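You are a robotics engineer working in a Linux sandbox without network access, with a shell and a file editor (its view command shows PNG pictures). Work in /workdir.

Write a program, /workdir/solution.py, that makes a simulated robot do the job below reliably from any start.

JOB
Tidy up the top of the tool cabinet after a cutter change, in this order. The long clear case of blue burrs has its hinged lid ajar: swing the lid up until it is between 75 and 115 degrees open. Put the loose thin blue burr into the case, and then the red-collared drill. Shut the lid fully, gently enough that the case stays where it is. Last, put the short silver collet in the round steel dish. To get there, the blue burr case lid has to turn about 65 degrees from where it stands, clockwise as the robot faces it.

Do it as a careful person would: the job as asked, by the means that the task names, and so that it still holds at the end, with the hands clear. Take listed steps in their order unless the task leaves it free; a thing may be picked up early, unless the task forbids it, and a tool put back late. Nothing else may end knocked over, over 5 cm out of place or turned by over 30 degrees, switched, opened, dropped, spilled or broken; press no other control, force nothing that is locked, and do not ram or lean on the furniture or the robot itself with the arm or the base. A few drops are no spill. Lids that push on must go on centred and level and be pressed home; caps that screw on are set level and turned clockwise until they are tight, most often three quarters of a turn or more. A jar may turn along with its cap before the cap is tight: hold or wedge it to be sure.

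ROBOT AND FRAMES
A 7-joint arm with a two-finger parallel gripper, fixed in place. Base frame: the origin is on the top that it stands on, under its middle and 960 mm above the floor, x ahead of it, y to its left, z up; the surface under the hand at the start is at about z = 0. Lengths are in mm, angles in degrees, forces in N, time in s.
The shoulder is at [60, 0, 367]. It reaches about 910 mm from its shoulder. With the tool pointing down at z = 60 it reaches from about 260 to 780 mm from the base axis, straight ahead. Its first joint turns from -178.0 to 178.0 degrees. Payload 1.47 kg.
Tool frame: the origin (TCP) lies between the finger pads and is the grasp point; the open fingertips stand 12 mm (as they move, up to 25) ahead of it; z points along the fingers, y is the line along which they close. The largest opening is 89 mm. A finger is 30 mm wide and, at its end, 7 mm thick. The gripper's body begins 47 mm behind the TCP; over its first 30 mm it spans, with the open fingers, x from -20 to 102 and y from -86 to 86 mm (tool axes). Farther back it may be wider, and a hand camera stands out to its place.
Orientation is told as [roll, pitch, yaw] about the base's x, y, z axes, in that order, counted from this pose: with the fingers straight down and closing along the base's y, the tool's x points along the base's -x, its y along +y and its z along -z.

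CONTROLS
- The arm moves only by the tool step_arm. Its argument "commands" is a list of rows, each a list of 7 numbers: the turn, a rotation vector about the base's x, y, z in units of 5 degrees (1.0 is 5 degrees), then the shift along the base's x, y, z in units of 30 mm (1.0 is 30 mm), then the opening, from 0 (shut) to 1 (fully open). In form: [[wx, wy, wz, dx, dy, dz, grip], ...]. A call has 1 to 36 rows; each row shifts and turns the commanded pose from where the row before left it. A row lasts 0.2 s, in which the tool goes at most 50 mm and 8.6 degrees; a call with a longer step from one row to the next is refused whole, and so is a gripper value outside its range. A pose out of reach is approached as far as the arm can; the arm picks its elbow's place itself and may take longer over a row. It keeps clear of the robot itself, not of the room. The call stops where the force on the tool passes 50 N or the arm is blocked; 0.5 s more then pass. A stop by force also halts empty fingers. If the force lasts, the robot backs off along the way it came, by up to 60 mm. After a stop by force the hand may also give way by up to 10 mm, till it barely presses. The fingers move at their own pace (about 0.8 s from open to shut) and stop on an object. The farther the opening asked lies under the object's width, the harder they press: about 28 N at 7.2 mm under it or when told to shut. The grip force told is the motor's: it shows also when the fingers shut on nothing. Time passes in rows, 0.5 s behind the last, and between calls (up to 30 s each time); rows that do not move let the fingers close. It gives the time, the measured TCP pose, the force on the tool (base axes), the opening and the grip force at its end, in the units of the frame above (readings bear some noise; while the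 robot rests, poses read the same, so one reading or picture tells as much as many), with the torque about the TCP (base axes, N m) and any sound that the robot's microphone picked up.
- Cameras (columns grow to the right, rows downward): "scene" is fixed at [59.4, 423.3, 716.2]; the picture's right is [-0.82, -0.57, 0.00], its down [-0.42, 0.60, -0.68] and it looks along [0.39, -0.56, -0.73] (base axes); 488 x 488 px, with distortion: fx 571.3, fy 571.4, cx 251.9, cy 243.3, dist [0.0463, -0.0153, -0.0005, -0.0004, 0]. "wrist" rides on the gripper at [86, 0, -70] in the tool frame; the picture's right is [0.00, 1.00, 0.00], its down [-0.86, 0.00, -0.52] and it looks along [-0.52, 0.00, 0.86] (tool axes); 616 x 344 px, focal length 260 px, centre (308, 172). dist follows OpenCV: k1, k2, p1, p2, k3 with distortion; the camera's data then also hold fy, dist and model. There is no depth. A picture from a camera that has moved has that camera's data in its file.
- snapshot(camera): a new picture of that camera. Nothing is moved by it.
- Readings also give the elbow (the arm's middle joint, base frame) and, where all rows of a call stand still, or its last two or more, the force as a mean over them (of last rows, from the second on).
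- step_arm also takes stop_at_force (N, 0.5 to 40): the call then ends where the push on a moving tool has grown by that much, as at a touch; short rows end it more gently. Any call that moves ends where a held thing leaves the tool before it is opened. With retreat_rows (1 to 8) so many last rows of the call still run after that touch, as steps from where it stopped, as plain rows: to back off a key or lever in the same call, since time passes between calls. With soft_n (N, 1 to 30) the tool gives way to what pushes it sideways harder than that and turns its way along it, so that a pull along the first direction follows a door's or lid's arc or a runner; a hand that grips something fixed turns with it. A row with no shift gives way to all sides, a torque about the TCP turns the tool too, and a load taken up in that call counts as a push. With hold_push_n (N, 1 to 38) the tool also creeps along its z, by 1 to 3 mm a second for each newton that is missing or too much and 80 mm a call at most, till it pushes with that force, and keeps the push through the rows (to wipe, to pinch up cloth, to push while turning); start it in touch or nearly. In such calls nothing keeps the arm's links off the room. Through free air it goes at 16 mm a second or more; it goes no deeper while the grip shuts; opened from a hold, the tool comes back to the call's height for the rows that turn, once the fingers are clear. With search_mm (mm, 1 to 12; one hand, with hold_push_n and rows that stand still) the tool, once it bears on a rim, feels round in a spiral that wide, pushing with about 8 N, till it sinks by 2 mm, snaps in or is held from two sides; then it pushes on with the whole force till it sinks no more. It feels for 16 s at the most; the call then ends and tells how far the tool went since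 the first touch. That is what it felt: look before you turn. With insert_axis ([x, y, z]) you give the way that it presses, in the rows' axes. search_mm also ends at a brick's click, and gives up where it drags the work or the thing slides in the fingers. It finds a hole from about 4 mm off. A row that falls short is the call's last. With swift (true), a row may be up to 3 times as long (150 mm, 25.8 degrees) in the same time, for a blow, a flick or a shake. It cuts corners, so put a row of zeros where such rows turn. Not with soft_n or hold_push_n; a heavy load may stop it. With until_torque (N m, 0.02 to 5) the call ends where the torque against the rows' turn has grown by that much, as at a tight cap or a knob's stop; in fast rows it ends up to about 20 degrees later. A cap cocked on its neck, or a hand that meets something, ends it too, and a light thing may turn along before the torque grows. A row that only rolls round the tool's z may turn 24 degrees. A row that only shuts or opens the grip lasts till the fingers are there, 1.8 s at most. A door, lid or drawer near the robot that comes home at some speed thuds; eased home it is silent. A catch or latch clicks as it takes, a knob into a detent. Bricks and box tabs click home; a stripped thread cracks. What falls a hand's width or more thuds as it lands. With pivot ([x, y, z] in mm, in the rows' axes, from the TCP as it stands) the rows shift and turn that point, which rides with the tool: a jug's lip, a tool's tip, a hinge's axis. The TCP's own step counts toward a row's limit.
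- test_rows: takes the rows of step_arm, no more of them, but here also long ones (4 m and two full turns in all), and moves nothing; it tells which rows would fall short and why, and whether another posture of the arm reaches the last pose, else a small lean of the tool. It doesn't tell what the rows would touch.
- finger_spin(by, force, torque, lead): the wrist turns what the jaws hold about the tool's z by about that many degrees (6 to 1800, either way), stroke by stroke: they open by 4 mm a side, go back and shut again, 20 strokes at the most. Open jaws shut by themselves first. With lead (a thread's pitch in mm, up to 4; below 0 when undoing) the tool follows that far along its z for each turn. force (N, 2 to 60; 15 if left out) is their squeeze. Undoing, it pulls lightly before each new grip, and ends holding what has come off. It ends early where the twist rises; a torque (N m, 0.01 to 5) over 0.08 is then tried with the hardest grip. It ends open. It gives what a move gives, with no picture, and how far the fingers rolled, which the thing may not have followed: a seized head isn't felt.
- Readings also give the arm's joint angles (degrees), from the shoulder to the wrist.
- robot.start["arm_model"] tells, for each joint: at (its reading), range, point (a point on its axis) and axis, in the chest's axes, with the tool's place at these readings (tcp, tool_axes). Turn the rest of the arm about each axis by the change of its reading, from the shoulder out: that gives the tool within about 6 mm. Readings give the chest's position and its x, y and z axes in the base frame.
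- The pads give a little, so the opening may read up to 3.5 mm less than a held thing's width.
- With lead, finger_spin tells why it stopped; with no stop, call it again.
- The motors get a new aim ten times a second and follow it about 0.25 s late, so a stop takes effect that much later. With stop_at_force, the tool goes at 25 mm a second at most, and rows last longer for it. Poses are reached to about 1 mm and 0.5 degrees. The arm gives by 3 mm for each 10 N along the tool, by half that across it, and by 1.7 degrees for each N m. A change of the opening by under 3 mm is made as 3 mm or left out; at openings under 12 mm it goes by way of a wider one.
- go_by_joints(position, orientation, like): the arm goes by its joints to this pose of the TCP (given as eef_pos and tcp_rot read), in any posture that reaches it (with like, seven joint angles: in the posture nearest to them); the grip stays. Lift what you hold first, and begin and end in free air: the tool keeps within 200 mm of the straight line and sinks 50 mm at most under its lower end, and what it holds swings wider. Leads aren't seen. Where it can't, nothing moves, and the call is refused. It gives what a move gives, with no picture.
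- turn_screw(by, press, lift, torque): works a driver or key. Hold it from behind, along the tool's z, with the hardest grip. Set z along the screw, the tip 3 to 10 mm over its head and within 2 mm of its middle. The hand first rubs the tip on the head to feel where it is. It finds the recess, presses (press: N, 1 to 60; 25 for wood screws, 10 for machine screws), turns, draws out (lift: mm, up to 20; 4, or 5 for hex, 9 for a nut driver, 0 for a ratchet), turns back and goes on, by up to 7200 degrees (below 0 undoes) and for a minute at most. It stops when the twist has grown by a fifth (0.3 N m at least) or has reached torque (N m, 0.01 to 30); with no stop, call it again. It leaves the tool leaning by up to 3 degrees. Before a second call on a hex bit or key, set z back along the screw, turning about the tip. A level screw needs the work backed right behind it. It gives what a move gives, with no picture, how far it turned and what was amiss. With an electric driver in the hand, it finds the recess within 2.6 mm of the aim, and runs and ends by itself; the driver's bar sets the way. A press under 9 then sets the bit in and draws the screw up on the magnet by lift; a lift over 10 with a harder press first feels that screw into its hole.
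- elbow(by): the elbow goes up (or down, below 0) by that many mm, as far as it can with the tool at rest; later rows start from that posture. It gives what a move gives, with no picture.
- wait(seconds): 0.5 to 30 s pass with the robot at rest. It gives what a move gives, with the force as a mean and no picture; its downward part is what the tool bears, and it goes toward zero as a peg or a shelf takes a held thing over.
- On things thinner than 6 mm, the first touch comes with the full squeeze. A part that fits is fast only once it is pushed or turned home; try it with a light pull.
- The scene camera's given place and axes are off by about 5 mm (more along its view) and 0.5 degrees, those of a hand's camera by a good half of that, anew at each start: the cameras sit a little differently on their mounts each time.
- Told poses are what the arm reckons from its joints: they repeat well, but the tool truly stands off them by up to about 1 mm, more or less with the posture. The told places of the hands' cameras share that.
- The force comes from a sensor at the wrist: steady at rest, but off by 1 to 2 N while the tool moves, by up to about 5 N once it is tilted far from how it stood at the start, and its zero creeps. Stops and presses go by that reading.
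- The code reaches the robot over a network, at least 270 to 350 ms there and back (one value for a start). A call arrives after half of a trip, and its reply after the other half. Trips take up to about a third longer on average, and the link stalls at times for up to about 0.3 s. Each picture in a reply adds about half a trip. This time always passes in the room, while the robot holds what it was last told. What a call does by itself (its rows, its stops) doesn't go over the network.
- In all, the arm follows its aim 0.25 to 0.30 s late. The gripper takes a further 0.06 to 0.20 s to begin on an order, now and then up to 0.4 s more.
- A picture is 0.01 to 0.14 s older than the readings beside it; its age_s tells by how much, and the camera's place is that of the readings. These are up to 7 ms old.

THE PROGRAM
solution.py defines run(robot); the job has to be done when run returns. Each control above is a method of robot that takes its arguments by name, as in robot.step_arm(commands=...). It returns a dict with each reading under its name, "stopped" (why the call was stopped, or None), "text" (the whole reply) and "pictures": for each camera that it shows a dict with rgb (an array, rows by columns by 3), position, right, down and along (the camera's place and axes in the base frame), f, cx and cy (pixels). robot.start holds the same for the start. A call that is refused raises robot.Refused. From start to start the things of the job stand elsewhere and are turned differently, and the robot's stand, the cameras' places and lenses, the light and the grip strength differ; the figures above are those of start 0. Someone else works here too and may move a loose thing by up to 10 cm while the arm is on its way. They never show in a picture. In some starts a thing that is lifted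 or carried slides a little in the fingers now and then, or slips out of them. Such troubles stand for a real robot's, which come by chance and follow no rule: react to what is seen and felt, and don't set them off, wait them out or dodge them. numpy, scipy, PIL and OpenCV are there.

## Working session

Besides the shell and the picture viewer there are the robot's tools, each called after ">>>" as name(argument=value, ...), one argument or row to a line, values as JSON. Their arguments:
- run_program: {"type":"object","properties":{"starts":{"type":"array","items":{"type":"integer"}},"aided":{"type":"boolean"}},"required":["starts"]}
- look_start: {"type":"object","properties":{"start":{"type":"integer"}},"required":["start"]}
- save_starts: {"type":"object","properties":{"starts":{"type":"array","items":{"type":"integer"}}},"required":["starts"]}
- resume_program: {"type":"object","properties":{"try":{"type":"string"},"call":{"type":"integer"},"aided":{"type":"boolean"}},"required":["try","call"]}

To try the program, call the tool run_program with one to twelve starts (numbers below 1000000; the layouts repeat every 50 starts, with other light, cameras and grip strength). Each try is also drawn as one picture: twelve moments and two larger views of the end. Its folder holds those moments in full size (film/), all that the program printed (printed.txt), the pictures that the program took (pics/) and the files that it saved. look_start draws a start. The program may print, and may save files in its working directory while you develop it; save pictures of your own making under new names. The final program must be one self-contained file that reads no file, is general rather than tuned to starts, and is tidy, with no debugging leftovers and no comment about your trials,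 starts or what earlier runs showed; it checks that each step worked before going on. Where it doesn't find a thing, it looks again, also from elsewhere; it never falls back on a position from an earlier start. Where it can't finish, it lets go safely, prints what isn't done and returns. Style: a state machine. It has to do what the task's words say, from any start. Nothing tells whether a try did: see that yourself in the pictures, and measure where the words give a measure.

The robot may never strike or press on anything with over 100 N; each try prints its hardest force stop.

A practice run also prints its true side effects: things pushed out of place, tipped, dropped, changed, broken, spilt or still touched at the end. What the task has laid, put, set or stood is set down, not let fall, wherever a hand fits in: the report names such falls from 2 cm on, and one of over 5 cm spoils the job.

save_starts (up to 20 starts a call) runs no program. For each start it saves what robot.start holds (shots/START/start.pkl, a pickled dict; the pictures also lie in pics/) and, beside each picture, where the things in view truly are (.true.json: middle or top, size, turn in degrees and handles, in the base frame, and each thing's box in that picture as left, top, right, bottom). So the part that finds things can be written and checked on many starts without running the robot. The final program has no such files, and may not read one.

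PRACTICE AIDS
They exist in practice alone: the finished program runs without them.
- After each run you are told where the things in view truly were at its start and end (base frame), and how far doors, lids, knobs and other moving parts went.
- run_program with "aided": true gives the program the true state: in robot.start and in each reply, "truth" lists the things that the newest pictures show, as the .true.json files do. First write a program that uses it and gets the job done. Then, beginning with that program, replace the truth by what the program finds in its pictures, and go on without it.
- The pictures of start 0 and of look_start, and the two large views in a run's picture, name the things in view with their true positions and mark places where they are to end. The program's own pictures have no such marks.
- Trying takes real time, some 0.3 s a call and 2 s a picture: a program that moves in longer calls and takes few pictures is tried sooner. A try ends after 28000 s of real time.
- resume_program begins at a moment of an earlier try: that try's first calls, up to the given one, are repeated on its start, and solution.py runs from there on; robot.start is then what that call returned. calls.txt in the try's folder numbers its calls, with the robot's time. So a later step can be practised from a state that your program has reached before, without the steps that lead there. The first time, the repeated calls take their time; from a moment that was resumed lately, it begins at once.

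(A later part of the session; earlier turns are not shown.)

>>> run_program(
  starts=[15,16,17,18,19,20,21,22,23,24,25,26],
  aided=true,
)

```text
start 15: the program ran to its end; ended at 297 s after 170 calls; force stops 0; side effects: none; picture: runs/024_start15/film.png
truly, at the start (base frame, mm): blue burr case lid middle [402.0, 212.0, 28.0], turned to 29.9 degrees (shut 0.0, open 175.0); 2.1 mm blue burr middle [430.0, 270.0, 1.0], turned 180.0 degrees; blue burr case middle [402.0, 205.0, 7.0], turned -177.0 degrees; red-collared drill middle [350.0, 270.0, 3.0], turned 180.0 degrees; spare collet middle [350.0, 39.0, 5.0], turned 180.0 degrees; screw dish middle [456.0, 64.0, 11.0], turned 126.0 degrees; 1.8 mm blue burr middle [384.0, 208.0, 7.0], turned -177.0 degrees; 1.7 mm blue burr middle [391.0, 208.0, 7.0], turned -177.0 degrees; 1.6 mm blue burr middle [398.0, 209.0, 7.0], turned -177.0 degrees; 1.5 mm blue burr middle [406.0, 209.0, 7.0], turned -177.0 degrees; 1.4 mm blue burr middle [413.0, 209.0, 7.0], turned -177.0 degrees; 1.2 mm blue burr middle [420.0, 210.0, 7.0], turned -177.0 degrees; collared gold burr middle [428.0, 210.0, 7.0], turned -177.0 degrees; 1.0 mm blue burr middle [435.0, 210.0, 7.0], turned -177.0 degrees; spare nut middle [443.0, 44.0, 4.0], turned 146.0 degrees; spare nut middle [460.0, 42.0, 4.0], turned 126.0 degrees
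truly, at the end (base frame, mm): blue burr case lid middle [401.0, 207.0, 15.0], turned to -0.0 degrees (shut 0.0, open 175.0); 2.1 mm blue burr middle [373.0, 202.0, 9.0], turned 26.0 degrees; blue burr case middle [401.0, 208.0, 7.0], turned -178.0 degrees; red-collared drill middle [368.0, 204.0, 8.0], turned 157.0 degrees; spare collet middle [453.0, 60.0, 6.0], turned 172.0 degrees; screw dish middle [456.0, 64.0, 11.0], turned 126.0 degrees; spare nut middle [472.0, 50.0, 4.0], turned 166.0 degrees; spare nut middle [460.0, 42.0, 4.0], turned 126.0 degrees; spare nut middle [443.0, 44.0, 4.0], turned 146.0 degrees; collared gold burr middle [427.0, 213.0, 7.0], turned -178.0 degrees; 1.2 mm blue burr middle [419.0, 212.0, 7.0], turned -178.0 degrees; 1.4 mm blue burr middle [412.0, 212.0, 7.0], turned -178.0 degrees; 1.5 mm blue burr middle [405.0, 212.0, 7.0], turned -178.0 degrees; 1.6 mm blue burr middle [397.0, 212.0, 7.0], turned -178.0 degrees; 1.7 mm blue burr middle [390.0, 211.0, 7.0], turned -178.0 degrees; 1.8 mm blue burr middle [383.0, 211.0, 7.0], turned -178.0 degrees
truly, parts that move: blue burr case lid turns from 0 (shut) to 175 (open) degrees: 29.9 at the start, -0 to 102.4 on the way, -0 at the end; top tool cabinet drawer slides from 0 (shut) to 375 (open) mm: 0 at the start, 0 to 0 on the way, 0 at the end; second tool cabinet drawer slides from 0 (shut) to 375 (open) mm: 0 at the start, 0 to 0 on the way, 0 at the end
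> survey > open_lid > open_lid > pick:burr > make_room:burr > pick:burr > make_room:burr > pick:burr > make_room:burr > pick:burr > lay_in_case:burr lay_in_case: stopped in row 15: the held thing left the tool; the commanded pose is now the measured one
> recover > check_case:burr [bed None ([92.6, -42.3, 1.0], 90) lid 103] > pick:burr > lay_in_case:burr [hand guess -0.7 seen 0.4/-5 true -0.7 z2.1 tilt 90] > check_case:burr [bed (29.5, 4.0) ([29.1, 2.0, 9.0], 109) lid 102] > pick:drill > pick:drill > lay_in_case:drill [hand guess -4.6 seen -4.6/0 true -5.2 z3.2 tilt 90] > check_case:drill [bed (32.0, 12.0) ([34.1, 1.8, 8.0], 107) lid 102] > shut_lid > pick:collet > lay_in_dish:collet > check_dish:collet Done.

start 16: the program ran to its end; ended at 183 s after 102 calls; force stops 0; side effects: none; picture: runs/024_start16/film.png
truly, at the start (base frame, mm): blue burr case lid middle [394.0, 185.0, 28.0], turned to 29.9 degrees (shut 0.0, open 175.0); 2.1 mm blue burr middle [430.0, 270.0, 1.0], turned 180.0 degrees; blue burr case middle [398.0, 180.0, 7.0], turned -141.0 degrees; red-collared drill middle [350.0, 270.0, 3.0], turned 180.0 degrees; spare collet middle [350.0, 39.0, 5.0], turned 180.0 degrees; screw dish middle [261.0, 42.0, 11.0], turned 81.0 degrees; 1.8 mm blue burr middle [381.0, 171.0, 7.0], turned -141.0 degrees; 1.7 mm blue burr middle [387.0, 176.0, 7.0], turned -141.0 degrees; 1.6 mm blue burr middle [393.0, 181.0, 7.0], turned -141.0 degrees; 1.5 mm blue burr middle [398.0, 185.0, 7.0], turned -141.0 degrees; 1.4 mm blue burr middle [404.0, 190.0, 7.0], turned -141.0 degrees; 1.2 mm blue burr middle [410.0, 194.0, 7.0], turned -141.0 degrees; collared gold burr middle [416.0, 199.0, 7.0], turned -141.0 degrees; 1.0 mm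 blue burr middle [421.0, 204.0, 7.0], turned -141.0 degrees; spare nut middle [263.0, 20.0, 4.0], turned 121.0 degrees; spare nut middle [248.0, 24.0, 4.0], turned 81.0 degrees
truly, at the end (base frame, mm): blue burr case lid middle [397.0, 182.0, 15.0], turned to -0.0 degrees (shut 0.0, open 175.0); 2.1 mm blue burr middle [378.0, 165.0, 7.0], turned -140.0 degrees; blue burr case middle [397.0, 183.0, 7.0], turned -141.0 degrees; red-collared drill middle [373.0, 157.0, 9.0], turned 68.0 degrees; spare collet middle [263.0, 39.0, 6.0], turned 102.0 degrees; screw dish middle [261.0, 42.0, 11.0], turned 81.0 degrees; spare nut middle [263.0, 20.0, 4.0], turned 121.0 degrees; spare nut middle [248.0, 24.0, 4.0], turned 81.0 degrees; spare nut middle [238.0, 37.0, 4.0], turned 101.0 degrees; 1.8 mm blue burr middle [380.0, 174.0, 7.0], turned -141.0 degrees; 1.7 mm blue burr middle [386.0, 179.0, 7.0], turned -141.0 degrees; 1.6 mm blue burr middle [391.0, 184.0, 7.0], turned -141.0 degrees; 1.5 mm blue burr middle [397.0, 188.0, 7.0], turned -141.0 degrees; 1.4 mm blue burr middle [403.0, 193.0, 7.0], turned -141.0 degrees; 1.2 mm blue burr middle [409.0, 197.0, 7.0], turned -141.0 degrees; collared gold burr middle [414.0, 202.0, 7.0], turned -141.0 degrees
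truly, parts that move: blue burr case lid turns from 0 (shut) to 175 (open) degrees: 29.9 at the start, -0 to 103.4 on the way, -0 at the end; top tool cabinet drawer slides from 0 (shut) to 375 (open) mm: 0 at the start, 0 to 0 on the way, 0 at the end
> survey > open_lid > open_lid > pick:burr > lay_in_case:burr [hand guess -5.9 seen -6.5/-4 true -9.6 z1.8 tilt 90] > check_case:burr [bed (25.5, 5.0) ([25.3, 2.7, 7.0], 90) lid 103] > pick:drill > lay_in_case:drill [hand guess -5.4 seen -5.9/0 true -7.0 z1.7 tilt 89] > check_case:drill [bed (33.0, 13.0) ([34.5, 2.9, 9.0], 107) lid 104] > shut_lid > pick:collet [23 search collet [ -1.6   0.5 -37.6   0. ]] [24 find collet [ 1.3  4.4 13.8  0. ]] > pick:collet > lay_in_dish:collet > check_dish:collet Done.

start 17: the program ran to its end; ended at 191 s after 111 calls; force stops 0; side effects: none; picture: runs/024_start17/film.png
truly, at the start (base frame, mm): blue burr case lid middle [404.0, 195.0, 28.0], turned to 29.9 degrees (shut 0.0, open 175.0); 2.1 mm blue burr middle [430.0, 270.0, 1.0], turned 180.0 degrees; blue burr case middle [411.0, 195.0, 7.0], turned -93.0 degrees; red-collared drill middle [350.0, 270.0, 3.0], turned 180.0 degrees; spare collet middle [350.0, 39.0, 5.0], turned 180.0 degrees; screw dish middle [494.0, 77.0, 11.0], turned 10.0 degrees; 1.0 mm blue burr middle [409.0, 228.0, 7.0], turned -93.0 degrees; collared gold burr middle [408.0, 221.0, 7.0], turned -93.0 degrees; 1.2 mm blue burr middle [408.0, 213.0, 7.0], turned -93.0 degrees; 1.4 mm blue burr middle [408.0, 206.0, 7.0], turned -93.0 degrees; 1.5 mm blue burr middle [407.0, 199.0, 7.0], turned -93.0 degrees; 1.6 mm blue burr middle [407.0, 191.0, 7.0], turned -93.0 degrees; 1.7 mm blue burr middle [407.0, 184.0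, 7.0], turned -93.0 degrees; 1.8 mm blue burr middle [406.0, 177.0, 7.0], turned -93.0 degrees; spare nut middle [482.0, 97.0, 4.0], turned 30.0 degrees; spare nut middle [473.0, 83.0, 4.0], turned 10.0 degrees
truly, at the end (base frame, mm): blue burr case lid middle [408.0, 195.0, 15.0], turned to -0.0 degrees (shut 0.0, open 175.0); 2.1 mm blue burr middle [408.0, 169.0, 7.0], turned -92.0 degrees; blue burr case middle [407.0, 195.0, 7.0], turned -92.0 degrees; red-collared drill middle [405.0, 163.0, 9.0], turned -90.0 degrees; spare collet middle [488.0, 78.0, 6.0], turned -176.0 degrees; screw dish middle [494.0, 77.0, 11.0], turned 10.0 degrees; spare nut middle [482.0, 97.0, 4.0], turned 30.0 degrees; spare nut middle [473.0, 83.0, 4.0], turned 10.0 degrees; spare nut middle [474.0, 68.0, 4.0], turned 50.0 degrees; 1.8 mm blue burr middle [402.0, 177.0, 7.0], turned -92.0 degrees; 1.7 mm blue burr middle [403.0, 184.0, 7.0], turned -92.0 degrees; 1.6 mm blue burr middle [403.0, 192.0, 7.0], turned -92.0 degrees; 1.5 mm blue burr middle [403.0, 199.0, 7.0], turned -92.0 degrees; 1.4 mm blue burr middle [404.0, 206.0, 7.0], turned -92.0 degrees; 1.2 mm blue burr middle [404.0, 214.0, 7.0], turned -92.0 degrees; collared gold burr middle [404.0, 221.0, 7.0], turned -92.0 degrees
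truly, parts that move: blue burr case lid turns from 0 (shut) to 175 (open) degrees: 29.9 at the start, -0 to 99.1 on the way, -0 at the end; top tool cabinet drawer slides from 0 (shut) to 375 (open) mm: 0 at the start, 0 to 0 on the way, 0 at the end
> survey > open_lid > open_lid > pick:burr > make_room:burr > pick:burr > lay_in_case:burr [hand guess 1.1 seen -0.7/0 true -1.5 z1.1 tilt 90] > check_case:burr [bed (26.0, 4.0) ([26.0, 1.4, 7.0], 90) lid 99] > pick:drill > lay_in_case:drill [hand guess -4.7 seen -5.6/0 true -6.5 z2.5 tilt 89] > check_case:drill [bed (32.0, 9.0) ([33.1, -0.3, 9.0], 90) lid 99] > shut_lid > pick:collet > lay_in_dish:collet > check_dish:collet Done.

start 18: the program ran to its end; ended at 176 s after 95 calls; force stops 0; side effects: none; picture: runs/024_start18/film.png
truly, at the start (base frame, mm): blue burr case lid middle [369.0, -200.0, 28.0], turned to 29.9 degrees (shut 0.0, open 175.0); 2.1 mm blue burr middle [495.0, -113.0, 1.0], turned 135.0 degrees; blue burr case middle [363.0, -203.0, 7.0], turned 112.0 degrees; red-collared drill middle [438.0, -57.0, 3.0], turned 135.0 degrees; spare collet middle [275.0, -220.0, 5.0], turned 135.0 degrees; screw dish middle [131.0, -199.0, 11.0], turned -142.0 degrees; 1.0 mm blue burr middle [379.0, -232.0, 7.0], turned 112.0 degrees; collared gold burr middle [376.0, -225.0, 7.0], turned 112.0 degrees; 1.2 mm blue burr middle [373.0, -219.0, 7.0], turned 112.0 degrees; 1.4 mm blue burr middle [371.0, -212.0, 7.0], turned 112.0 degrees; 1.5 mm blue burr middle [368.0, -205.0, 7.0], turned 112.0 degrees; 1.6 mm blue burr middle [365.0, -198.0, 7.0], turned 112.0 degrees; spare nut middle [151.0, -211.0, 4.0], turned -122.0 degrees; 1.7 mm blue burr middle [362.0, -191.0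, 7.0], turned 112.0 degrees; 1.8 mm blue burr middle [360.0, -184.0, 7.0], turned 112.0 degrees; spare nut middle [153.0, -194.0, 4.0], turned -142.0 degrees
truly, at the end (base frame, mm): blue burr case lid middle [365.0, -202.0, 15.0], turned to -0.0 degrees (shut 0.0, open 175.0); 2.1 mm blue burr middle [355.0, -178.0, 7.0], turned 113.0 degrees; blue burr case middle [365.0, -202.0, 7.0], turned 112.0 degrees; red-collared drill middle [355.0, -171.0, 9.0], turned 121.0 degrees; spare collet middle [132.0, -200.0, 6.0], turned -161.0 degrees; screw dish middle [131.0, -199.0, 11.0], turned -142.0 degrees; spare nut middle [151.0, -211.0, 4.0], turned -122.0 degrees; spare nut middle [153.0, -194.0, 4.0], turned -142.0 degrees; spare nut middle [144.0, -182.0, 4.0], turned -102.0 degrees; 1.8 mm blue burr middle [362.0, -183.0, 7.0], turned 112.0 degrees; 1.7 mm blue burr middle [365.0, -190.0, 7.0], turned 112.0 degrees; 1.6 mm blue burr middle [368.0, -197.0, 7.0], turned 112.0 degrees; 1.5 mm blue burr middle [370.0, -204.0, 7.0], turned 112.0 degrees; 1.4 mm blue burr middle [373.0, -210.0, 7.0], turned 112.0 degrees; 1.2 mm blue burr middle [376.0, -217.0, 7.0], turned 112.0 degrees; collared gold burr middle [379.0, -224.0, 7.0], turned 112.0 degrees
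truly, parts that move: blue burr case lid turns from 0 (shut) to 175 (open) degrees: 29.9 at the start, -0 to 102.5 on the way, -0 at the end; top tool cabinet drawer slides from 0 (shut) to 375 (open) mm: 0 at the start, 0 to 0 on the way, 0 at the end; second tool cabinet drawer slides from 0 (shut) to 375 (open) mm: 0 at the start, 0 to 0 on the way, 0 at the end
> survey > open_lid > open_lid > pick:burr > lay_in_case:burr [hand guess 0.9 seen 0.6/-6 true -1.7 z2.0 tilt 90] > check_case:burr [bed (25.5, 3.0) ([25.1, 0.7, 7.0], 90) lid 102] > pick:drill > lay_in_case:drill [hand guess -4.0 seen -4.0/0 true -4.7 z2.3 tilt 90] > check_case:drill [bed (31.0, 7.0) ([32.5, -2.3, 9.0], 86) lid 102] > shut_lid > pick:collet > lay_in_dish:collet > check_dish:collet Done.

start 19: the program ran to its end; ended at 208 s after 124 calls; force stops 0; side effects: none; picture: runs/024_start19/film.png
truly, at the start (base frame, mm): blue burr case lid middle [399.0, 128.0, 28.0], turned to 29.9 degrees (shut 0.0, open 175.0); 2.1 mm blue burr middle [430.0, 220.0, 1.0], turned 180.0 degrees; blue burr case middle [405.0, 125.0, 7.0], turned -121.0 degrees; red-collared drill middle [350.0, 220.0, 3.0], turned 180.0 degrees; spare collet middle [350.0, -11.0, 5.0], turned 180.0 degrees; screw dish middle [389.0, -111.0, 11.0], turned -73.0 degrees; spare nut middle [408.0, -97.0, 4.0], turned -53.0 degrees; spare nut middle [393.0, -89.0, 4.0], turned -73.0 degrees; spare nut middle [378.0, -93.0, 4.0], turned -33.0 degrees; 1.8 mm blue burr middle [392.0, 111.0, 7.0], turned -121.0 degrees; 1.7 mm blue burr middle [396.0, 117.0, 7.0], turned -121.0 degrees; 1.6 mm blue burr middle [400.0, 124.0, 7.0], turned -121.0 degrees; 1.5 mm blue burr middle [404.0, 130.0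, 7.0], turned -121.0 degrees; 1.4 mm blue burr middle [407.0, 136.0, 7.0], turned -121.0 degrees; 1.2 mm blue burr middle [411.0, 143.0, 7.0], turned -121.0 degrees; collared gold burr middle [415.0, 149.0, 7.0], turned -121.0 degrees
truly, at the end (base frame, mm): blue burr case lid middle [403.0, 126.0, 15.0], turned to -0.0 degrees (shut 0.0, open 175.0); 2.1 mm blue burr middle [390.0, 104.0, 7.0], turned -120.0 degrees; blue burr case middle [402.0, 126.0, 7.0], turned -121.0 degrees; red-collared drill middle [391.0, 97.0, 9.0], turned -102.0 degrees; spare collet middle [384.0, -110.0, 6.0], turned 165.0 degrees; screw dish middle [389.0, -111.0, 11.0], turned -73.0 degrees; spare nut middle [378.0, -93.0, 4.0], turned -33.0 degrees; spare nut middle [393.0, -89.0, 4.0], turned -73.0 degrees; spare nut middle [408.0, -97.0, 4.0], turned -53.0 degrees; 1.8 mm blue burr middle [390.0, 112.0, 7.0], turned -121.0 degrees; 1.7 mm blue burr middle [393.0, 119.0, 7.0], turned -121.0 degrees; 1.6 mm blue burr middle [397.0, 125.0, 7.0], turned -121.0 degrees; 1.5 mm blue burr middle [401.0, 132.0, 7.0], turned -121.0 degrees; 1.4 mm blue burr middle [405.0, 138.0, 7.0], turned -121.0 degrees; 1.2 mm blue burr middle [409.0, 144.0, 7.0], turned -121.0 degrees; collared gold burr middle [412.0, 150.0, 7.0], turned -121.0 degrees
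truly, parts that move: blue burr case lid turns from 0 (shut) to 175 (open) degrees: 29.9 at the start, -0 to 102.3 on the way, -0 at the end; top tool cabinet drawer slides from 0 (shut) to 375 (open) mm: 0 at the start, 0 to 0 on the way, 0 at the end
> survey > open_lid > open_lid > pick:burr > lay_in_case:burr [hand guess -0.8 seen -0.6/-1 true 0.4 z2.6 tilt 90] > check_case:burr [bed (25.5, 2.0) ([25.0, 1.0, 7.0], 90) lid 102] > pick:drill > pick:drill > lay_in_case:drill lay_in_case: stopped in row 27: the held thing left the tool; the commanded pose is now the measured one
> recover > check_case:drill [bed None ([36.8, 80.5, 3.0], 90) lid 103] > pick:drill > lay_in_case:drill [hand guess -5.2 seen -4.9/0 true -3.7 z0.7 tilt 90] > check_case:drill [bed (30.5, 12.0) ([30.4, 1.9, 9.0], 108) lid 102] > shut_lid > pick:collet > lay_in_dish:collet > check_dish:collet Done.

start 20: the program ran to its end; ended at 174 s after 95 calls; force stops 0; side effects: none; picture: runs/024_start20/film.png
truly, at the start (base frame, mm): blue burr case lid middle [195.0, 388.0, 28.0], turned to 29.9 degrees (shut 0.0, open 175.0); 2.1 mm blue burr middle [113.0, 495.0, 1.0], turned -135.0 degrees; blue burr case middle [201.0, 385.0, 7.0], turned -115.0 degrees; red-collared drill middle [56.0, 438.0, 3.0], turned -135.0 degrees; spare collet middle [220.0, 275.0, 5.0], turned -135.0 degrees; screw dish middle [283.0, 455.0, 11.0], turned -44.0 degrees; spare nut middle [292.0, 477.0, 4.0], turned -24.0 degrees; spare nut middle [264.0, 467.0, 4.0], turned -4.0 degrees; 1.4 mm blue burr middle [202.0, 397.0, 7.0], turned -115.0 degrees; 1.5 mm blue burr middle [199.0, 390.0, 7.0], turned -115.0 degrees; 1.2 mm blue burr middle [205.0, 404.0, 7.0], turned -115.0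 degrees; 1.6 mm blue burr middle [196.0, 384.0, 7.0], turned -115.0 degrees; spare nut middle [276.0, 477.0, 4.0], turned -44.0 degrees; collared gold burr middle [209.0, 410.0, 7.0], turned -115.0 degrees; 1.7 mm blue burr middle [193.0, 377.0, 7.0], turned -115.0 degrees; 1.0 mm blue burr middle [212.0, 417.0, 7.0], turned -115.0 degrees
truly, at the end (base frame, mm): blue burr case lid middle [200.0, 387.0, 15.0], turned to 0.0 degrees (shut 0.0, open 175.0); 2.1 mm blue burr middle [192.0, 361.0, 9.0], turned -114.0 degrees; blue burr case middle [200.0, 387.0, 7.0], turned -116.0 degrees; red-collared drill middle [189.0, 355.0, 7.0], turned -118.0 degrees; spare collet middle [279.0, 453.0, 6.0], turned -130.0 degrees; screw dish middle [283.0, 455.0, 11.0], turned -44.0 degrees; spare nut middle [264.0, 467.0, 4.0], turned -4.0 degrees; spare nut middle [276.0, 477.0, 4.0], turned -44.0 degrees; spare nut middle [292.0, 477.0, 4.0], turned -24.0 degrees; 1.0 mm blue burr middle [212.0, 418.0, 7.0], turned -116.0 degrees; collared gold burr middle [209.0, 412.0, 7.0], turned -116.0 degrees; 1.2 mm blue burr middle [206.0, 405.0, 7.0], turned -116.0 degrees; 1.4 mm blue burr middle [202.0, 398.0, 7.0], turned -116.0 degrees; 1.5 mm blue burr middle [199.0, 392.0, 7.0], turned -116.0 degrees; 1.6 mm blue burr middle [196.0, 385.0, 7.0], turned -116.0 degrees; 1.7 mm blue burr middle [192.0, 379.0, 7.0], turned -116.0 degrees
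truly, parts that move: blue burr case lid turns from 0 (shut) to 175 (open) degrees: 29.9 at the start, -0 to 103.3 on the way, 0 at the end; top tool cabinet drawer slides from 0 (shut) to 375 (open) mm: 0 at the start, 0 to 0 on the way, 0 at the end
> survey > open_lid > open_lid > pick:burr > lay_in_case:burr [hand guess 0.1 seen 1.1/-5 true 1.6 z1.7 tilt 90] > check_case:burr [bed (28.5, 3.0) ([27.3, 1.1, 9.0], 110) lid 103] > pick:drill > lay_in_case:drill [hand guess -5.8 seen -5.8/0 true -5.5 z1.7 tilt 90] > check_case:drill [bed (33.0, 13.0) ([33.1, 2.8, 8.0], 105) lid 103] > shut_lid > pick:collet > lay_in_dish:collet > check_dish:collet Done.

start 21: the program ran to its end; ended at 180 s after 95 calls; force stops 0; side effects: none; picture: runs/024_start21/film.png
truly, at the start (base frame, mm): blue burr case lid middle [361.0, 140.0, 28.0], turned to 29.9 degrees (shut 0.0, open 175.0); 2.1 mm blue burr middle [380.0, 270.0, 1.0], turned 180.0 degrees; blue burr case middle [357.0, 135.0, 7.0], turned 145.0 degrees; red-collared drill middle [300.0, 270.0, 3.0], turned 180.0 degrees; spare collet middle [300.0, 39.0, 5.0], turned 180.0 degrees; screw dish middle [466.0, 0.0, 11.0], turned 53.0 degrees; spare nut middle [444.0, 6.0, 4.0], turned 73.0 degrees; spare nut middle [446.0, -10.0, 4.0], turned 53.0 degrees; spare nut middle [458.0, -20.0, 4.0], turned 93.0 degrees; 1.0 mm blue burr middle [387.0, 119.0, 7.0], turned 145.0 degrees; collared gold burr middle [380.0, 124.0, 7.0], turned 145.0 degrees; 1.2 mm blue burr middle [374.0, 128.0, 7.0], turned 145.0 degrees; 1.4 mm blue burr middle [368.0, 132.0, 7.0], turned 145.0 degrees; 1.5 mm blue burr middle [362.0, 136.0, 7.0], turned 145.0 degrees; 1.6 mm blue burr middle [356.0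, 140.0, 7.0], turned 145.0 degrees; 1.7 mm blue burr middle [350.0, 144.0, 7.0], turned 145.0 degrees
truly, at the end (base frame, mm): blue burr case lid middle [360.0, 138.0, 15.0], turned to -0.0 degrees (shut 0.0, open 175.0); 2.1 mm blue burr middle [338.0, 151.0, 7.0], turned 147.0 degrees; blue burr case middle [360.0, 138.0, 7.0], turned 146.0 degrees; red-collared drill middle [332.0, 151.0, 9.0], turned 118.0 degrees; spare collet middle [467.0, 0.0, 6.0], turned 174.0 degrees; screw dish middle [466.0, 0.0, 11.0], turned 53.0 degrees; spare nut middle [444.0, 6.0, 4.0], turned 73.0 degrees; spare nut middle [458.0, -20.0, 4.0], turned 93.0 degrees; spare nut middle [446.0, -10.0, 4.0], turned 53.0 degrees; 1.0 mm blue burr middle [389.0, 123.0, 7.0], turned 146.0 degrees; collared gold burr middle [383.0, 127.0, 7.0], turned 146.0 degrees; 1.2 mm blue burr middle [377.0, 131.0, 7.0], turned 146.0 degrees; 1.4 mm blue burr middle [371.0, 135.0, 7.0], turned 146.0 degrees; 1.5 mm blue burr middle [365.0, 139.0, 7.0], turned 146.0 degrees; 1.6 mm blue burr middle [359.0, 144.0, 7.0], turned 146.0 degrees; 1.7 mm blue burr middle [353.0, 148.0, 7.0], turned 146.0 degrees
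truly, parts that move: blue burr case lid turns from 0 (shut) to 175 (open) degrees: 29.9 at the start, -0 to 99.6 on the way, -0 at the end; top tool cabinet drawer slides from 0 (shut) to 375 (open) mm: 0 at the start, 0 to 0 on the way, 0 at the end; second tool cabinet drawer slides from 0 (shut) to 375 (open) mm: 0 at the start, 0 to 0 on the way, 0 at the end
> survey > open_lid > open_lid > pick:burr > lay_in_case:burr [hand guess 0.4 seen -0.8/0 true -1.5 z1.3 tilt 90] > check_case:burr [bed (26.0, 4.0) ([25.5, 1.5, 7.0], 90) lid 100] > pick:drill > lay_in_case:drill [hand guess 5.2 seen 4.4/0 true 5.4 z2.3 tilt 89] > check_case:drill [bed (30.5, 11.0) ([30.5, 1.3, 9.0], 108) lid 100] > shut_lid > pick:collet > lay_in_dish:collet > check_dish:collet Done.

start 22: the program ran to its end; ended at 225 s after 126 calls; force stops 1, the hardest at 50 N; side effects: none; picture: runs/024_start22/film.png
truly, at the start (base frame, mm): blue burr case lid middle [390.0, 165.0, 28.0], turned to 29.9 degrees (shut 0.0, open 175.0); 2.1 mm blue burr middle [430.0, 270.0, 1.0], turned 180.0 degrees; blue burr case middle [392.0, 159.0, 7.0], turned -163.0 degrees; red-collared drill middle [350.0, 270.0, 3.0], turned 180.0 degrees; spare collet middle [350.0, 39.0, 5.0], turned 180.0 degrees; screw dish middle [514.0, 116.0, 11.0], turned 151.0 degrees; 1.8 mm blue burr middle [373.0, 157.0, 7.0], turned -163.0 degrees; 1.7 mm blue burr middle [380.0, 159.0, 7.0], turned -163.0 degrees; 1.6 mm blue burr middle [387.0, 162.0, 7.0], turned -163.0 degrees; 1.5 mm blue burr middle [394.0, 164.0, 7.0], turned -163.0 degrees; 1.4 mm blue burr middle [401.0, 166.0, 7.0], turned -163.0 degrees; 1.2 mm blue burr middle [408.0, 168.0, 7.0], turned -163.0 degrees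; collared gold burr middle [416.0, 170.0, 7.0], turned -163.0 degrees; 1.0 mm blue burr middle [423.0, 172.0, 7.0], turned -163.0 degrees; spare nut middle [510.0, 93.0, 4.0], turned 171.0 degrees; spare nut middle [535.0, 110.0, 4.0], turned -169.0 degrees
truly, at the end (base frame, mm): blue burr case lid middle [391.0, 162.0, 15.0], turned to -0.0 degrees (shut 0.0, open 175.0); 2.1 mm blue burr middle [368.0, 151.0, 8.0], turned -144.0 degrees; blue burr case middle [391.0, 162.0, 7.0], turned -164.0 degrees; red-collared drill middle [358.0, 155.0, 9.0], turned -27.0 degrees; spare collet middle [505.0, 114.0, 6.0], turned -166.0 degrees; screw dish middle [514.0, 116.0, 11.0], turned 151.0 degrees; spare nut middle [510.0, 93.0, 4.0], turned 171.0 degrees; spare nut middle [527.0, 97.0, 4.0], turned 151.0 degrees; spare nut middle [535.0, 110.0, 4.0], turned -169.0 degrees; 1.0 mm blue burr middle [422.0, 175.0, 7.0], turned -164.0 degrees; collared gold burr middle [415.0, 173.0, 7.0], turned -164.0 degrees; 1.2 mm blue burr middle [408.0, 171.0, 7.0], turned -164.0 degrees; 1.4 mm blue burr middle [401.0, 169.0, 7.0], turned -164.0 degrees; 1.5 mm blue burr middle [393.0, 167.0, 7.0], turned -164.0 degrees; 1.6 mm blue burr middle [386.0, 165.0, 7.0], turned -164.0 degrees; 1.7 mm blue burr middle [379.0, 163.0, 7.0], turned -164.0 degrees
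truly, parts that move: blue burr case lid turns from 0 (shut) to 175 (open) degrees: 29.9 at the start, -0 to 102 on the way, -0 at the end; top tool cabinet drawer slides from 0 (shut) to 375 (open) mm: 0 at the start, 0 to 0 on the way, 0 at the end
> survey > open_lid > open_lid > pick:burr > make_room:burr > pick:burr > lay_in_case:burr [hand guess 0.2 seen -0.5/-3 true -2.1 z1.8 tilt 90] > check_case:burr [bed (25.0, 7.0) ([25.4, 5.2, 8.0], 100) lid 102] > pick:drill > pick:drill > lay_in_case:drill [hand guess -4.0 seen -4.7/0 true -4.6 z3.1 tilt 89] > check_case:drill [bed (33.5, 7.0) ([33.7, -2.4, 9.0], 85) lid 102] > shut_lid > pick:collet > lay_in_dish:collet > check_dish:collet Done.

start 23: the program ran to its end; ended at 198 s after 112 calls; force stops 0; side effects: none; picture: runs/024_start23/film.png
truly, at the start (base frame, mm): blue burr case lid middle [330.0, -227.0, 28.0], turned to 29.9 degrees (shut 0.0, open 175.0); 2.1 mm blue burr middle [460.0, -148.0, 1.0], turned 135.0 degrees; blue burr case middle [332.0, -233.0, 7.0], turned -164.0 degrees; red-collared drill middle [403.0, -92.0, 3.0], turned 135.0 degrees; spare collet middle [240.0, -255.0, 5.0], turned 135.0 degrees; screw dish middle [326.0, -405.0, 11.0], turned 18.0 degrees; 1.0 mm blue burr middle [363.0, -220.0, 7.0], turned -164.0 degrees; collared gold burr middle [356.0, -222.0, 7.0], turned -164.0 degrees; 1.2 mm blue burr middle [349.0, -224.0, 7.0], turned -164.0 degrees; 1.4 mm blue burr middle [342.0, -226.0, 7.0], turned -164.0 degrees; 1.5 mm blue burr middle [335.0, -229.0, 7.0], turned -164.0 degrees; top tool cabinet drawer middle [282.0, -43.0, -88.0], slid to 0.0 (shut 0.0, open 375.0); 1.6 mm blue burr middle [328.0, -231.0, 7.0], turned -164.0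 degrees; 1.7 mm blue burr middle [321.0, -233.0, 7.0], turned -164.0 degrees; 1.8 mm blue burr middle [314.0, -235.0, 7.0], turned -164.0 degrees
truly, at the end (base frame, mm): blue burr case lid middle [331.0, -230.0, 15.0], turned to 0.0 degrees (shut 0.0, open 175.0); 2.1 mm blue burr middle [306.0, -238.0, 8.0], turned -179.0 degrees; blue burr case middle [331.0, -230.0, 7.0], turned -164.0 degrees; red-collared drill middle [298.0, -245.0, 8.0], turned -7.0 degrees; spare collet middle [323.0, -407.0, 6.0], turned 137.0 degrees; screw dish middle [326.0, -405.0, 11.0], turned 18.0 degrees; spare nut middle [308.0, -416.0, 4.0], turned 58.0 degrees; spare nut middle [304.0, -402.0, 4.0], turned 18.0 degrees; spare nut middle [312.0, -387.0, 4.0], turned 38.0 degrees; 1.8 mm blue burr middle [312.0, -231.0, 7.0], turned -164.0 degrees; 1.7 mm blue burr middle [319.0, -229.0, 7.0], turned -164.0 degrees; 1.6 mm blue burr middle [326.0, -227.0, 7.0], turned -164.0 degrees; 1.5 mm blue burr middle [333.0, -225.0, 7.0], turned -164.0 degrees; 1.4 mm blue burr middle [340.0, -223.0, 7.0], turned -164.0 degrees; 1.2 mm blue burr middle [347.0, -221.0, 7.0], turned -164.0 degrees; collared gold burr middle [355.0, -219.0, 7.0], turned -164.0 degrees
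truly, parts that move: blue burr case lid turns from 0 (shut) to 175 (open) degrees: 29.9 at the start, -0 to 103.6 on the way, 0 at the end; top tool cabinet drawer slides from 0 (shut) to 375 (open) mm: 0 at the start, 0 to 0 on the way, 0 at the end; second tool cabinet drawer slides from 0 (shut) to 375 (open) mm: 0 at the start, 0 to 0 on the way, 0 at the end
> survey > open_lid > open_lid > pick:burr > lay_in_case:burr [hand guess 0.2 seen 1.0/4 true 2.3 z1.6 tilt 90] > check_case:burr [bed (27.0, 4.0) ([26.2, 0.8, 8.0], 98) lid 104] > pick:drill > pick:drill > lay_in_case:drill [hand guess 0.8 seen 0.4/0 true 0.6 z2.2 tilt 90] > check_case:drill [bed (35.0, 13.0) ([36.0, 2.2, 9.0], 108) lid 104] > shut_lid > pick:collet > lay_in_dish:collet > check_dish:collet Done.

start 24: the program ran to its end; ended at 165 s after 96 calls; force stops 0; side effects: none; picture: runs/024_start24/film.png
truly, at the start (base frame, mm): blue burr case lid middle [393.0, 173.0, 28.0], turned to 29.9 degrees (shut 0.0, open 175.0); 2.1 mm blue burr middle [430.0, 270.0, 1.0], turned 180.0 degrees; blue burr case middle [400.0, 173.0, 7.0], turned -94.0 degrees; red-collared drill middle [350.0, 270.0, 3.0], turned -180.0 degrees; spare collet middle [350.0, 39.0, 5.0], turned -180.0 degrees; screw dish middle [520.0, 115.0, 11.0], turned 163.0 degrees; spare nut middle [521.0, 92.0, 4.0], turned -177.0 degrees; spare nut middle [536.0, 100.0, 4.0], turned 163.0 degrees; spare nut middle [542.0, 114.0, 4.0], turned -157.0 degrees; 1.8 mm blue burr middle [395.0, 155.0, 7.0], turned -94.0 degrees; 1.7 mm blue burr middle [395.0, 162.0, 7.0], turned -94.0 degrees; 1.6 mm blue burr middle [396.0, 170.0, 7.0], turned -94.0 degrees; 1.5 mm blue burr middle [396.0, 177.0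, 7.0], turned -94.0 degrees; 1.4 mm blue burr middle [397.0, 184.0, 7.0], turned -94.0 degrees; 1.2 mm blue burr middle [397.0, 192.0, 7.0], turned -94.0 degrees; collared gold burr middle [398.0, 199.0, 7.0], turned -94.0 degrees
truly, at the end (base frame, mm): blue burr case lid middle [398.0, 173.0, 15.0], turned to -0.0 degrees (shut 0.0, open 175.0); 2.1 mm blue burr middle [401.0, 144.0, 9.0], turned -88.0 degrees; blue burr case middle [398.0, 173.0, 7.0], turned -94.0 degrees; red-collared drill middle [399.0, 139.0, 8.0], turned -119.0 degrees; spare collet middle [517.0, 115.0, 6.0], turned -169.0 degrees; screw dish middle [520.0, 115.0, 11.0], turned 163.0 degrees; spare nut middle [542.0, 114.0, 4.0], turned -157.0 degrees; spare nut middle [536.0, 100.0, 4.0], turned 163.0 degrees; spare nut middle [521.0, 92.0, 4.0], turned -177.0 degrees; 1.8 mm blue burr middle [393.0, 155.0, 7.0], turned -94.0 degrees; 1.7 mm blue burr middle [393.0, 162.0, 7.0], turned -94.0 degrees; 1.6 mm blue burr middle [394.0, 169.0, 7.0], turned -94.0 degrees; 1.5 mm blue burr middle [394.0, 177.0, 7.0], turned -94.0 degrees; 1.4 mm blue burr middle [395.0, 184.0, 7.0], turned -94.0 degrees; 1.2 mm blue burr middle [395.0, 191.0, 7.0], turned -94.0 degrees; collared gold burr middle [396.0, 199.0, 7.0], turned -94.0 degrees
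truly, parts that move: blue burr case lid turns from 0 (shut) to 175 (open) degrees: 29.9 at the start, -0 to 103.7 on the way, -0 at the end; top tool cabinet drawer slides from 0 (shut) to 375 (open) mm: 0 at the start, 0 to 0 on the way, 0 at the end; second tool cabinet drawer slides from 0 (shut) to 375 (open) mm: 0 at the start, 0 to 0 on the way, 0 at the end
> survey > open_lid > open_lid > pick:burr > lay_in_case:burr [hand guess -0.1 seen 0.9/-6 true -0.5 z1.5 tilt 90] > check_case:burr [bed (29.0, 4.0) ([27.9, 2.0, 9.0], 109) lid 103] > pick:drill > lay_in_case:drill [hand guess -4.6 seen -4.9/0 true -4.4 z2.8 tilt 92] > check_case:drill [bed (33.0, 13.0) ([32.9, 2.3, 8.0], 104) lid 104] > shut_lid > pick:collet > lay_in_dish:collet > check_dish:collet Done.

start 25: the program ran to its end; ended at 226 s after 128 calls; force stops 0; side effects: none; picture: runs/024_start25/film.png
truly, at the start (base frame, mm): blue burr case lid middle [391.0, 141.0, 28.0], turned to 29.9 degrees (shut 0.0, open 175.0); 2.1 mm blue burr middle [430.0, 270.0, 1.0], turned 180.0 degrees; blue burr case middle [388.0, 135.0, 7.0], turned 151.0 degrees; red-collared drill middle [350.0, 270.0, 3.0], turned 180.0 degrees; spare collet middle [350.0, 39.0, 5.0], turned 180.0 degrees; screw dish middle [317.0, -45.0, 11.0], turned -74.0 degrees; spare nut middle [321.0, -23.0, 4.0], turned -74.0 degrees; spare nut middle [306.0, -26.0, 4.0], turned -34.0 degrees; 1.0 mm blue burr middle [419.0, 122.0, 7.0], turned 151.0 degrees; collared gold burr middle [412.0, 126.0, 7.0], turned 151.0 degrees; 1.2 mm blue burr middle [406.0, 129.0, 7.0], turned 151.0 degrees; 1.4 mm blue burr middle [400.0, 133.0, 7.0], turned 151.0 degrees
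truly, at the end (base frame, mm): blue burr case lid middle [389.0, 138.0, 15.0], turned to 0.0 degrees (shut 0.0, open 175.0); 2.1 mm blue burr middle [363.0, 147.0, 9.0], turned 135.0 degrees; blue burr case middle [389.0, 138.0, 7.0], turned 151.0 degrees; red-collared drill middle [355.0, 151.0, 9.0], turned -5.0 degrees; spare collet middle [319.0, -43.0, 6.0], turned 161.0 degrees; screw dish middle [317.0, -45.0, 11.0], turned -74.0 degrees; spare nut middle [321.0, -23.0, 4.0], turned -74.0 degrees; spare nut middle [306.0, -26.0, 4.0], turned -34.0 degrees; spare nut middle [336.0, -31.0, 4.0], turned -54.0 degrees; collared gold burr middle [414.0, 129.0, 7.0], turned 151.0 degrees; 1.2 mm blue burr middle [407.0, 133.0, 7.0], turned 151.0 degrees; 1.0 mm blue burr middle [420.0, 126.0, 7.0], turned 151.0 degrees; 1.4 mm blue burr middle [401.0, 136.0, 7.0], turned 151.0 degrees; 1.5 mm blue burr middle [394.0, 140.0, 7.0], turned 151.0 degrees; 1.6 mm blue burr middle [388.0, 144.0, 7.0], turned 151.0 degrees; 1.7 mm blue burr middle [382.0, 147.0, 7.0], turned 151.0 degrees
truly, parts that move: blue burr case lid turns from 0 (shut) to 175 (open) degrees: 29.9 at the start, -0 to 103.1 on the way, 0 at the end; top tool cabinet drawer slides from 0 (shut) to 375 (open) mm: 0 at the start, 0 to 0 on the way, 0 at the end; second tool cabinet drawer slides from 0 (shut) to 375 (open) mm: 0 at the start, 0 to 0 on the way, 0 at the end
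> survey > open_lid > open_lid > pick:burr > pick:burr > make_room:burr > pick:burr > lay_in_case:burr [hand guess -0.2 seen 0.6/-6 true -0.3 z1.5 tilt 90] > check_case:burr [bed (28.0, 3.0) ([28.2, 0.8, 9.0], 110) lid 103] > pick:drill > lay_in_case:drill [hand guess 5.4 seen 5.8/0 true 4.6 z2.6 tilt 90] > check_case:drill [bed (35.5, 11.0) ([36.6, 2.0, 9.0], 108) lid 104] > shut_lid > pick:collet > lay_in_dish:collet > check_dish:collet Done.

start 26: the program ran to its end; ended at 171 s after 95 calls; force stops 0; side effects: none; picture: runs/024_start26/film.png
truly, at the start (base frame, mm): blue burr case lid middle [338.0, 80.0, 28.0], turned to 29.9 degrees (shut 0.0, open 175.0); 2.1 mm blue burr middle [380.0, 220.0, 1.0], turned 180.0 degrees; blue burr case middle [340.0, 74.0, 7.0], turned -162.0 degrees; red-collared drill middle [300.0, 220.0, 3.0], turned 180.0 degrees; spare collet middle [300.0, -11.0, 5.0], turned 180.0 degrees; screw dish middle [463.0, 153.0, 11.0], turned 146.0 degrees; collared gold burr middle [363.0, 86.0, 7.0], turned -162.0 degrees; 1.2 mm blue burr middle [356.0, 83.0, 7.0], turned -162.0 degrees; 1.0 mm blue burr middle [370.0, 88.0, 7.0], turned -162.0 degrees; 1.4 mm blue burr middle [349.0, 81.0, 7.0], turned -162.0 degrees; 1.5 mm blue burr middle [342.0, 79.0, 7.0], turned -162.0 degrees; 1.6 mm blue burr middle [335.0, 76.0, 7.0], turned -162.0 degrees; 1.7 mm blue burr middle [328.0, 74.0, 7.0], turned -162.0 degrees; 1.8 mm blue burr middle [321.0, 72.0, 7.0], turned -162.0 degrees; spare nut middle [457.0, 130.0, 4.0], turned 166.0 degrees; spare nut middle [474.0, 133.0, 4.0], turned 146.0 degrees
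truly, at the end (base frame, mm): blue burr case lid middle [339.0, 77.0, 15.0], turned to -0.0 degrees (shut 0.0, open 175.0); 2.1 mm blue burr middle [314.0, 64.0, 9.0], turned -159.0 degrees; blue burr case middle [339.0, 78.0, 7.0], turned -162.0 degrees; red-collared drill middle [308.0, 64.0, 8.0], turned 40.0 degrees; spare collet middle [461.0, 150.0, 6.0], turned -152.0 degrees; screw dish middle [463.0, 153.0, 11.0], turned 146.0 degrees; spare nut middle [457.0, 130.0, 4.0], turned 166.0 degrees; spare nut middle [474.0, 133.0, 4.0], turned 146.0 degrees; spare nut middle [483.0, 145.0, 4.0], turned -174.0 degrees; 1.0 mm blue burr middle [369.0, 92.0, 7.0], turned -162.0 degrees; collared gold burr middle [362.0, 90.0, 7.0], turned -162.0 degrees; 1.2 mm blue burr middle [355.0, 87.0, 7.0], turned -162.0 degrees; 1.4 mm blue burr middle [348.0, 85.0, 7.0], turned -162.0 degrees; 1.5 mm blue burr middle [341.0, 83.0, 7.0], turned -162.0 degrees; 1.6 mm blue burr middle [334.0, 80.0, 7.0], turned -162.0 degrees; 1.7 mm blue burr middle [327.0, 78.0, 7.0], turned -162.0 degrees
truly, parts that move: blue burr case lid turns from 0 (shut) to 175 (open) degrees: 29.9 at the start, -0 to 101.4 on the way, -0 at the end; top tool cabinet drawer slides from 0 (shut) to 375 (open) mm: 0 at the start, 0 to 0 on the way, 0 at the end
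> survey > open_lid > open_lid > pick:burr > lay_in_case:burr [hand guess -0.2 seen 1.3/-4 true 0.8 z1.8 tilt 90] > check_case:burr [bed (29.0, 4.0) ([28.1, 2.4, 9.0], 109) lid 101] > pick:drill > lay_in_case:drill [hand guess -3.9 seen -4.1/0 true -4.1 z3.3 tilt 89] > check_case:drill [bed (34.0, 13.0) ([33.5, 2.8, 8.0], 105) lid 101] > shut_lid > pick:collet > lay_in_dish:collet > check_dish:collet Done.
```

```bash
cd /workdir; grep -n "force on the tool passed\|50 N\|blocked" runs/024_start22/log.txt | cut -c1-300; grep -v snapshot runs/024_start22/log.txt | cut -c1-170 | sed -n 12,42p
```

```text
66:66 pick:drill step 2  [350.9, 278.4, 30.3] [0, 0, -89] F [0.4, 0.4, 6.0] gap 0.0 J [37, 28, 4, 140, -12, 10, -37] 124.7 stopped in row 2: the force on the tool passed its limit at 50 N (the  
20 make_room:burr step 8  [430.2, 270.5, 105.7] [0, 0, -90] F [-0.3, -0.2, 0.0] gap 16.5 J [30, 21, 5, 130, -4, 27, -51] 48.7  
22 make_room:burr step 3  [430.7, 271.1, 66.1] [0, 0, -90] F [-0.1, -0.2, 0.3] gap 16.5 J [31, 27, 4, 130, -5, 22, -49] 50.7  
24 make_room:burr step 3  [429.7, 270.8, 50.0] [0, 0, -90] F [-0.2, -0.1, -0.1] gap 16.5 J [31, 30, 4, 129, -6, 20, -49] 52.7  
25 make_room:burr step 7 2.5 [429.5, 270.8, 31.4] [0, 0, -90] F [-0.3, -0.1, 0.2] gap 16.5 J [31, 33, 3, 128, -7, 17, -48] 54.9  
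26 make_room:burr step 8 2.5 [430.4, 271.3, 25.2] [0, 0, -90] F [-0.3, -0.4, 0.4] gap 16.5 J [31, 34, 3, 128, -7, 17, -48] 57.1 stopped in row 7: the force on the tool ch
27 make_room:burr step 1  [430.4, 271.3, 25.1] [0, 0, -90] F [-0.9, -1.3, 6.1] gap 16.8 J [31, 34, 3, 128, -7, 16, -48] 58.2  
28 make_room:burr step 2  [430.5, 271.5, 24.8] [0, 0, -90] F [-1.3, -1.2, 7.0] gap 2.7 J [31, 35, 3, 128, -7, 16, -48] 60.1  
29 make_room:burr step 2  [429.9, 270.8, 26.4] [0, 0, -90] F [-0.3, -0.2, -0.1] gap 2.7 J [31, 34, 3, 128, -7, 17, -49] 61.3  
30 make_room:burr step 23 5.0 [434.4, 280.8, 26.6] [0, 0, -44] F [-0.5, -0.1, -0.1] gap 2.7 J [22, 36, 11, 125, -22, 19, -82] 67.5  
31 make_room:burr step 2  [434.6, 280.9, 26.5] [0, 0, -44] F [-0.4, -0.2, -0.1] gap 14.1 J [22, 36, 11, 125, -22, 19, -82] 68.9  
32 make_room:burr step 3  [433.9, 280.6, 42.9] [0, 0, -44] F [-0.2, 0.0, 0.0] gap 14.1 J [21, 33, 13, 126, -21, 21, -83] 70.4  
33 make_room:burr step 4  [434.3, 280.3, 105.1] [0, 0, -44] F [-0.2, -0.1, 0.0] gap 14.1 J [16, 24, 19, 128, -16, 29, -86] 72.0  
34 pick:burr step 2  [433.5, 280.1, 130.4] [0, 0, -53] F [-0.1, -0.2, 0.1] gap 88.5 J [16, 20, 19, 129, -12, 32, -81] 73.8  
36 pick:burr step 11  [434.2, 280.7, 104.4] [0, 0, -135] F [-0.3, -0.1, 0.0] gap 48.3 J [32, 22, 4, 129, -3, 28, -6] 77.9  
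38 pick:burr step 3  [433.8, 281.6, 64.9] [0, 0, -134] F [-0.3, -0.1, 0.0] gap 48.3 J [32, 29, 3, 128, -4, 22, -5] 80.1  
40 pick:burr step 3  [434.4, 281.4, 47.7] [0, 0, -134] F [-0.3, -0.3, 0.1] gap 48.3 J [32, 32, 3, 127, -4, 20, -5] 82.1  
41 pick:burr step 7 2.5 [435.0, 281.9, 28.1] [0, 0, -134] F [-0.4, -0.2, -0.1] gap 48.3 J [33, 35, 3, 126, -5, 18, -5] 84.3  
42 pick:burr step 8 2.5 [434.4, 281.6, 23.1] [0, 0, -134] F [-0.5, -0.5, 0.5] gap 48.3 J [33, 36, 2, 126, -5, 17, -5] 86.4 stopped in row 6: the force on the tool changed
43 pick:burr step 1  [434.3, 281.7, 23.0] [0, 0, -134] F [-1.1, -0.6, 2.5] gap 48.3 J [33, 36, 2, 126, -5, 17, -4] 87.7  
44 pick:burr step 2  [435.0, 282.2, 24.4] [0, 0, -134] F [-0.3, -0.3, 4.6] gap 38.1 J [33, 36, 2, 126, -5, 17, -4] 89.8  
45 pick:burr step 4  [434.5, 281.5, 50.8] [0, 0, -134] F [-0.2, -0.3, -0.2] gap 38.1 J [33, 31, 3, 127, -4, 20, -5] 91.4  
46 lay_in_case:burr step 25  [384.7, 92.4, 50.2] [0, 0, -163] F [-0.2, -0.2, 0.0] gap 38.1 J [18, 18, -1, 154, 3, 6, -3] 97.3  
48 lay_in_case:burr step 6  [366.5, 154.0, 49.8] [0, 0, -163] F [-0.2, -0.2, 0.0] gap 38.1 J [30, 19, -2, 153, 4, 7, 7] 99.8  
50 lay_in_case:burr step 4  [367.0, 154.4, 39.6] [0, 0, -160] F [-0.4, -0.5, 0.0] gap 38.1 J [28, 21, -1, 152, 3, 5, 4] 102.0  
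51 lay_in_case:burr step 2  [367.0, 154.5, 39.7] [0, 0, -160] F [-0.3, -0.4, 0.1] gap 44.1 J [28, 21, -1, 152, 3, 5, 4] 103.4  
52 lay_in_case:burr step 3  [366.9, 154.5, 55.7] [0, 0, -160] F [-0.3, -0.1, 0.1] gap 44.1 J [29, 17, -2, 153, 2, 8, 4] 104.9  
53 lay_in_case:burr step 3  [366.9, 154.7, 104.9] [0, 0, -160] F [-0.4, -0.4, 0.1] gap 44.1 J [30, 6, -3, 155, 0, 18, 6] 106.3  
54 check_case:burr step 1  [391.0, 162.6, 130.0] [0, 0, -160] F [-0.2, -0.1, -0.2] gap 88.8 J [30, 4, -3, 150, 0, 24, 6] 107.9  
56 pick:drill step 3  [350.0, 271.7, 129.6] [0, 0, -143] F [-0.3, -0.2, 0.1] gap 88.8 J [38, 9, 4, 144, -2, 26, 7] 110.6  
58 pick:drill step 7  [350.1, 276.3, 104.9] [0, 0, -88] F [-0.4, -0.3, 0.2] gap 21.9 J [30, 14, 12, 143, -8, 22, -41] 113.5  
60 pick:drill step 3  [350.4, 277.1, 64.6] [0, 0, -89] F [-0.4, -0.3, 0.3] gap 21.9 J [34, 22, 7, 142, -10, 16, -39] 115.5  
```

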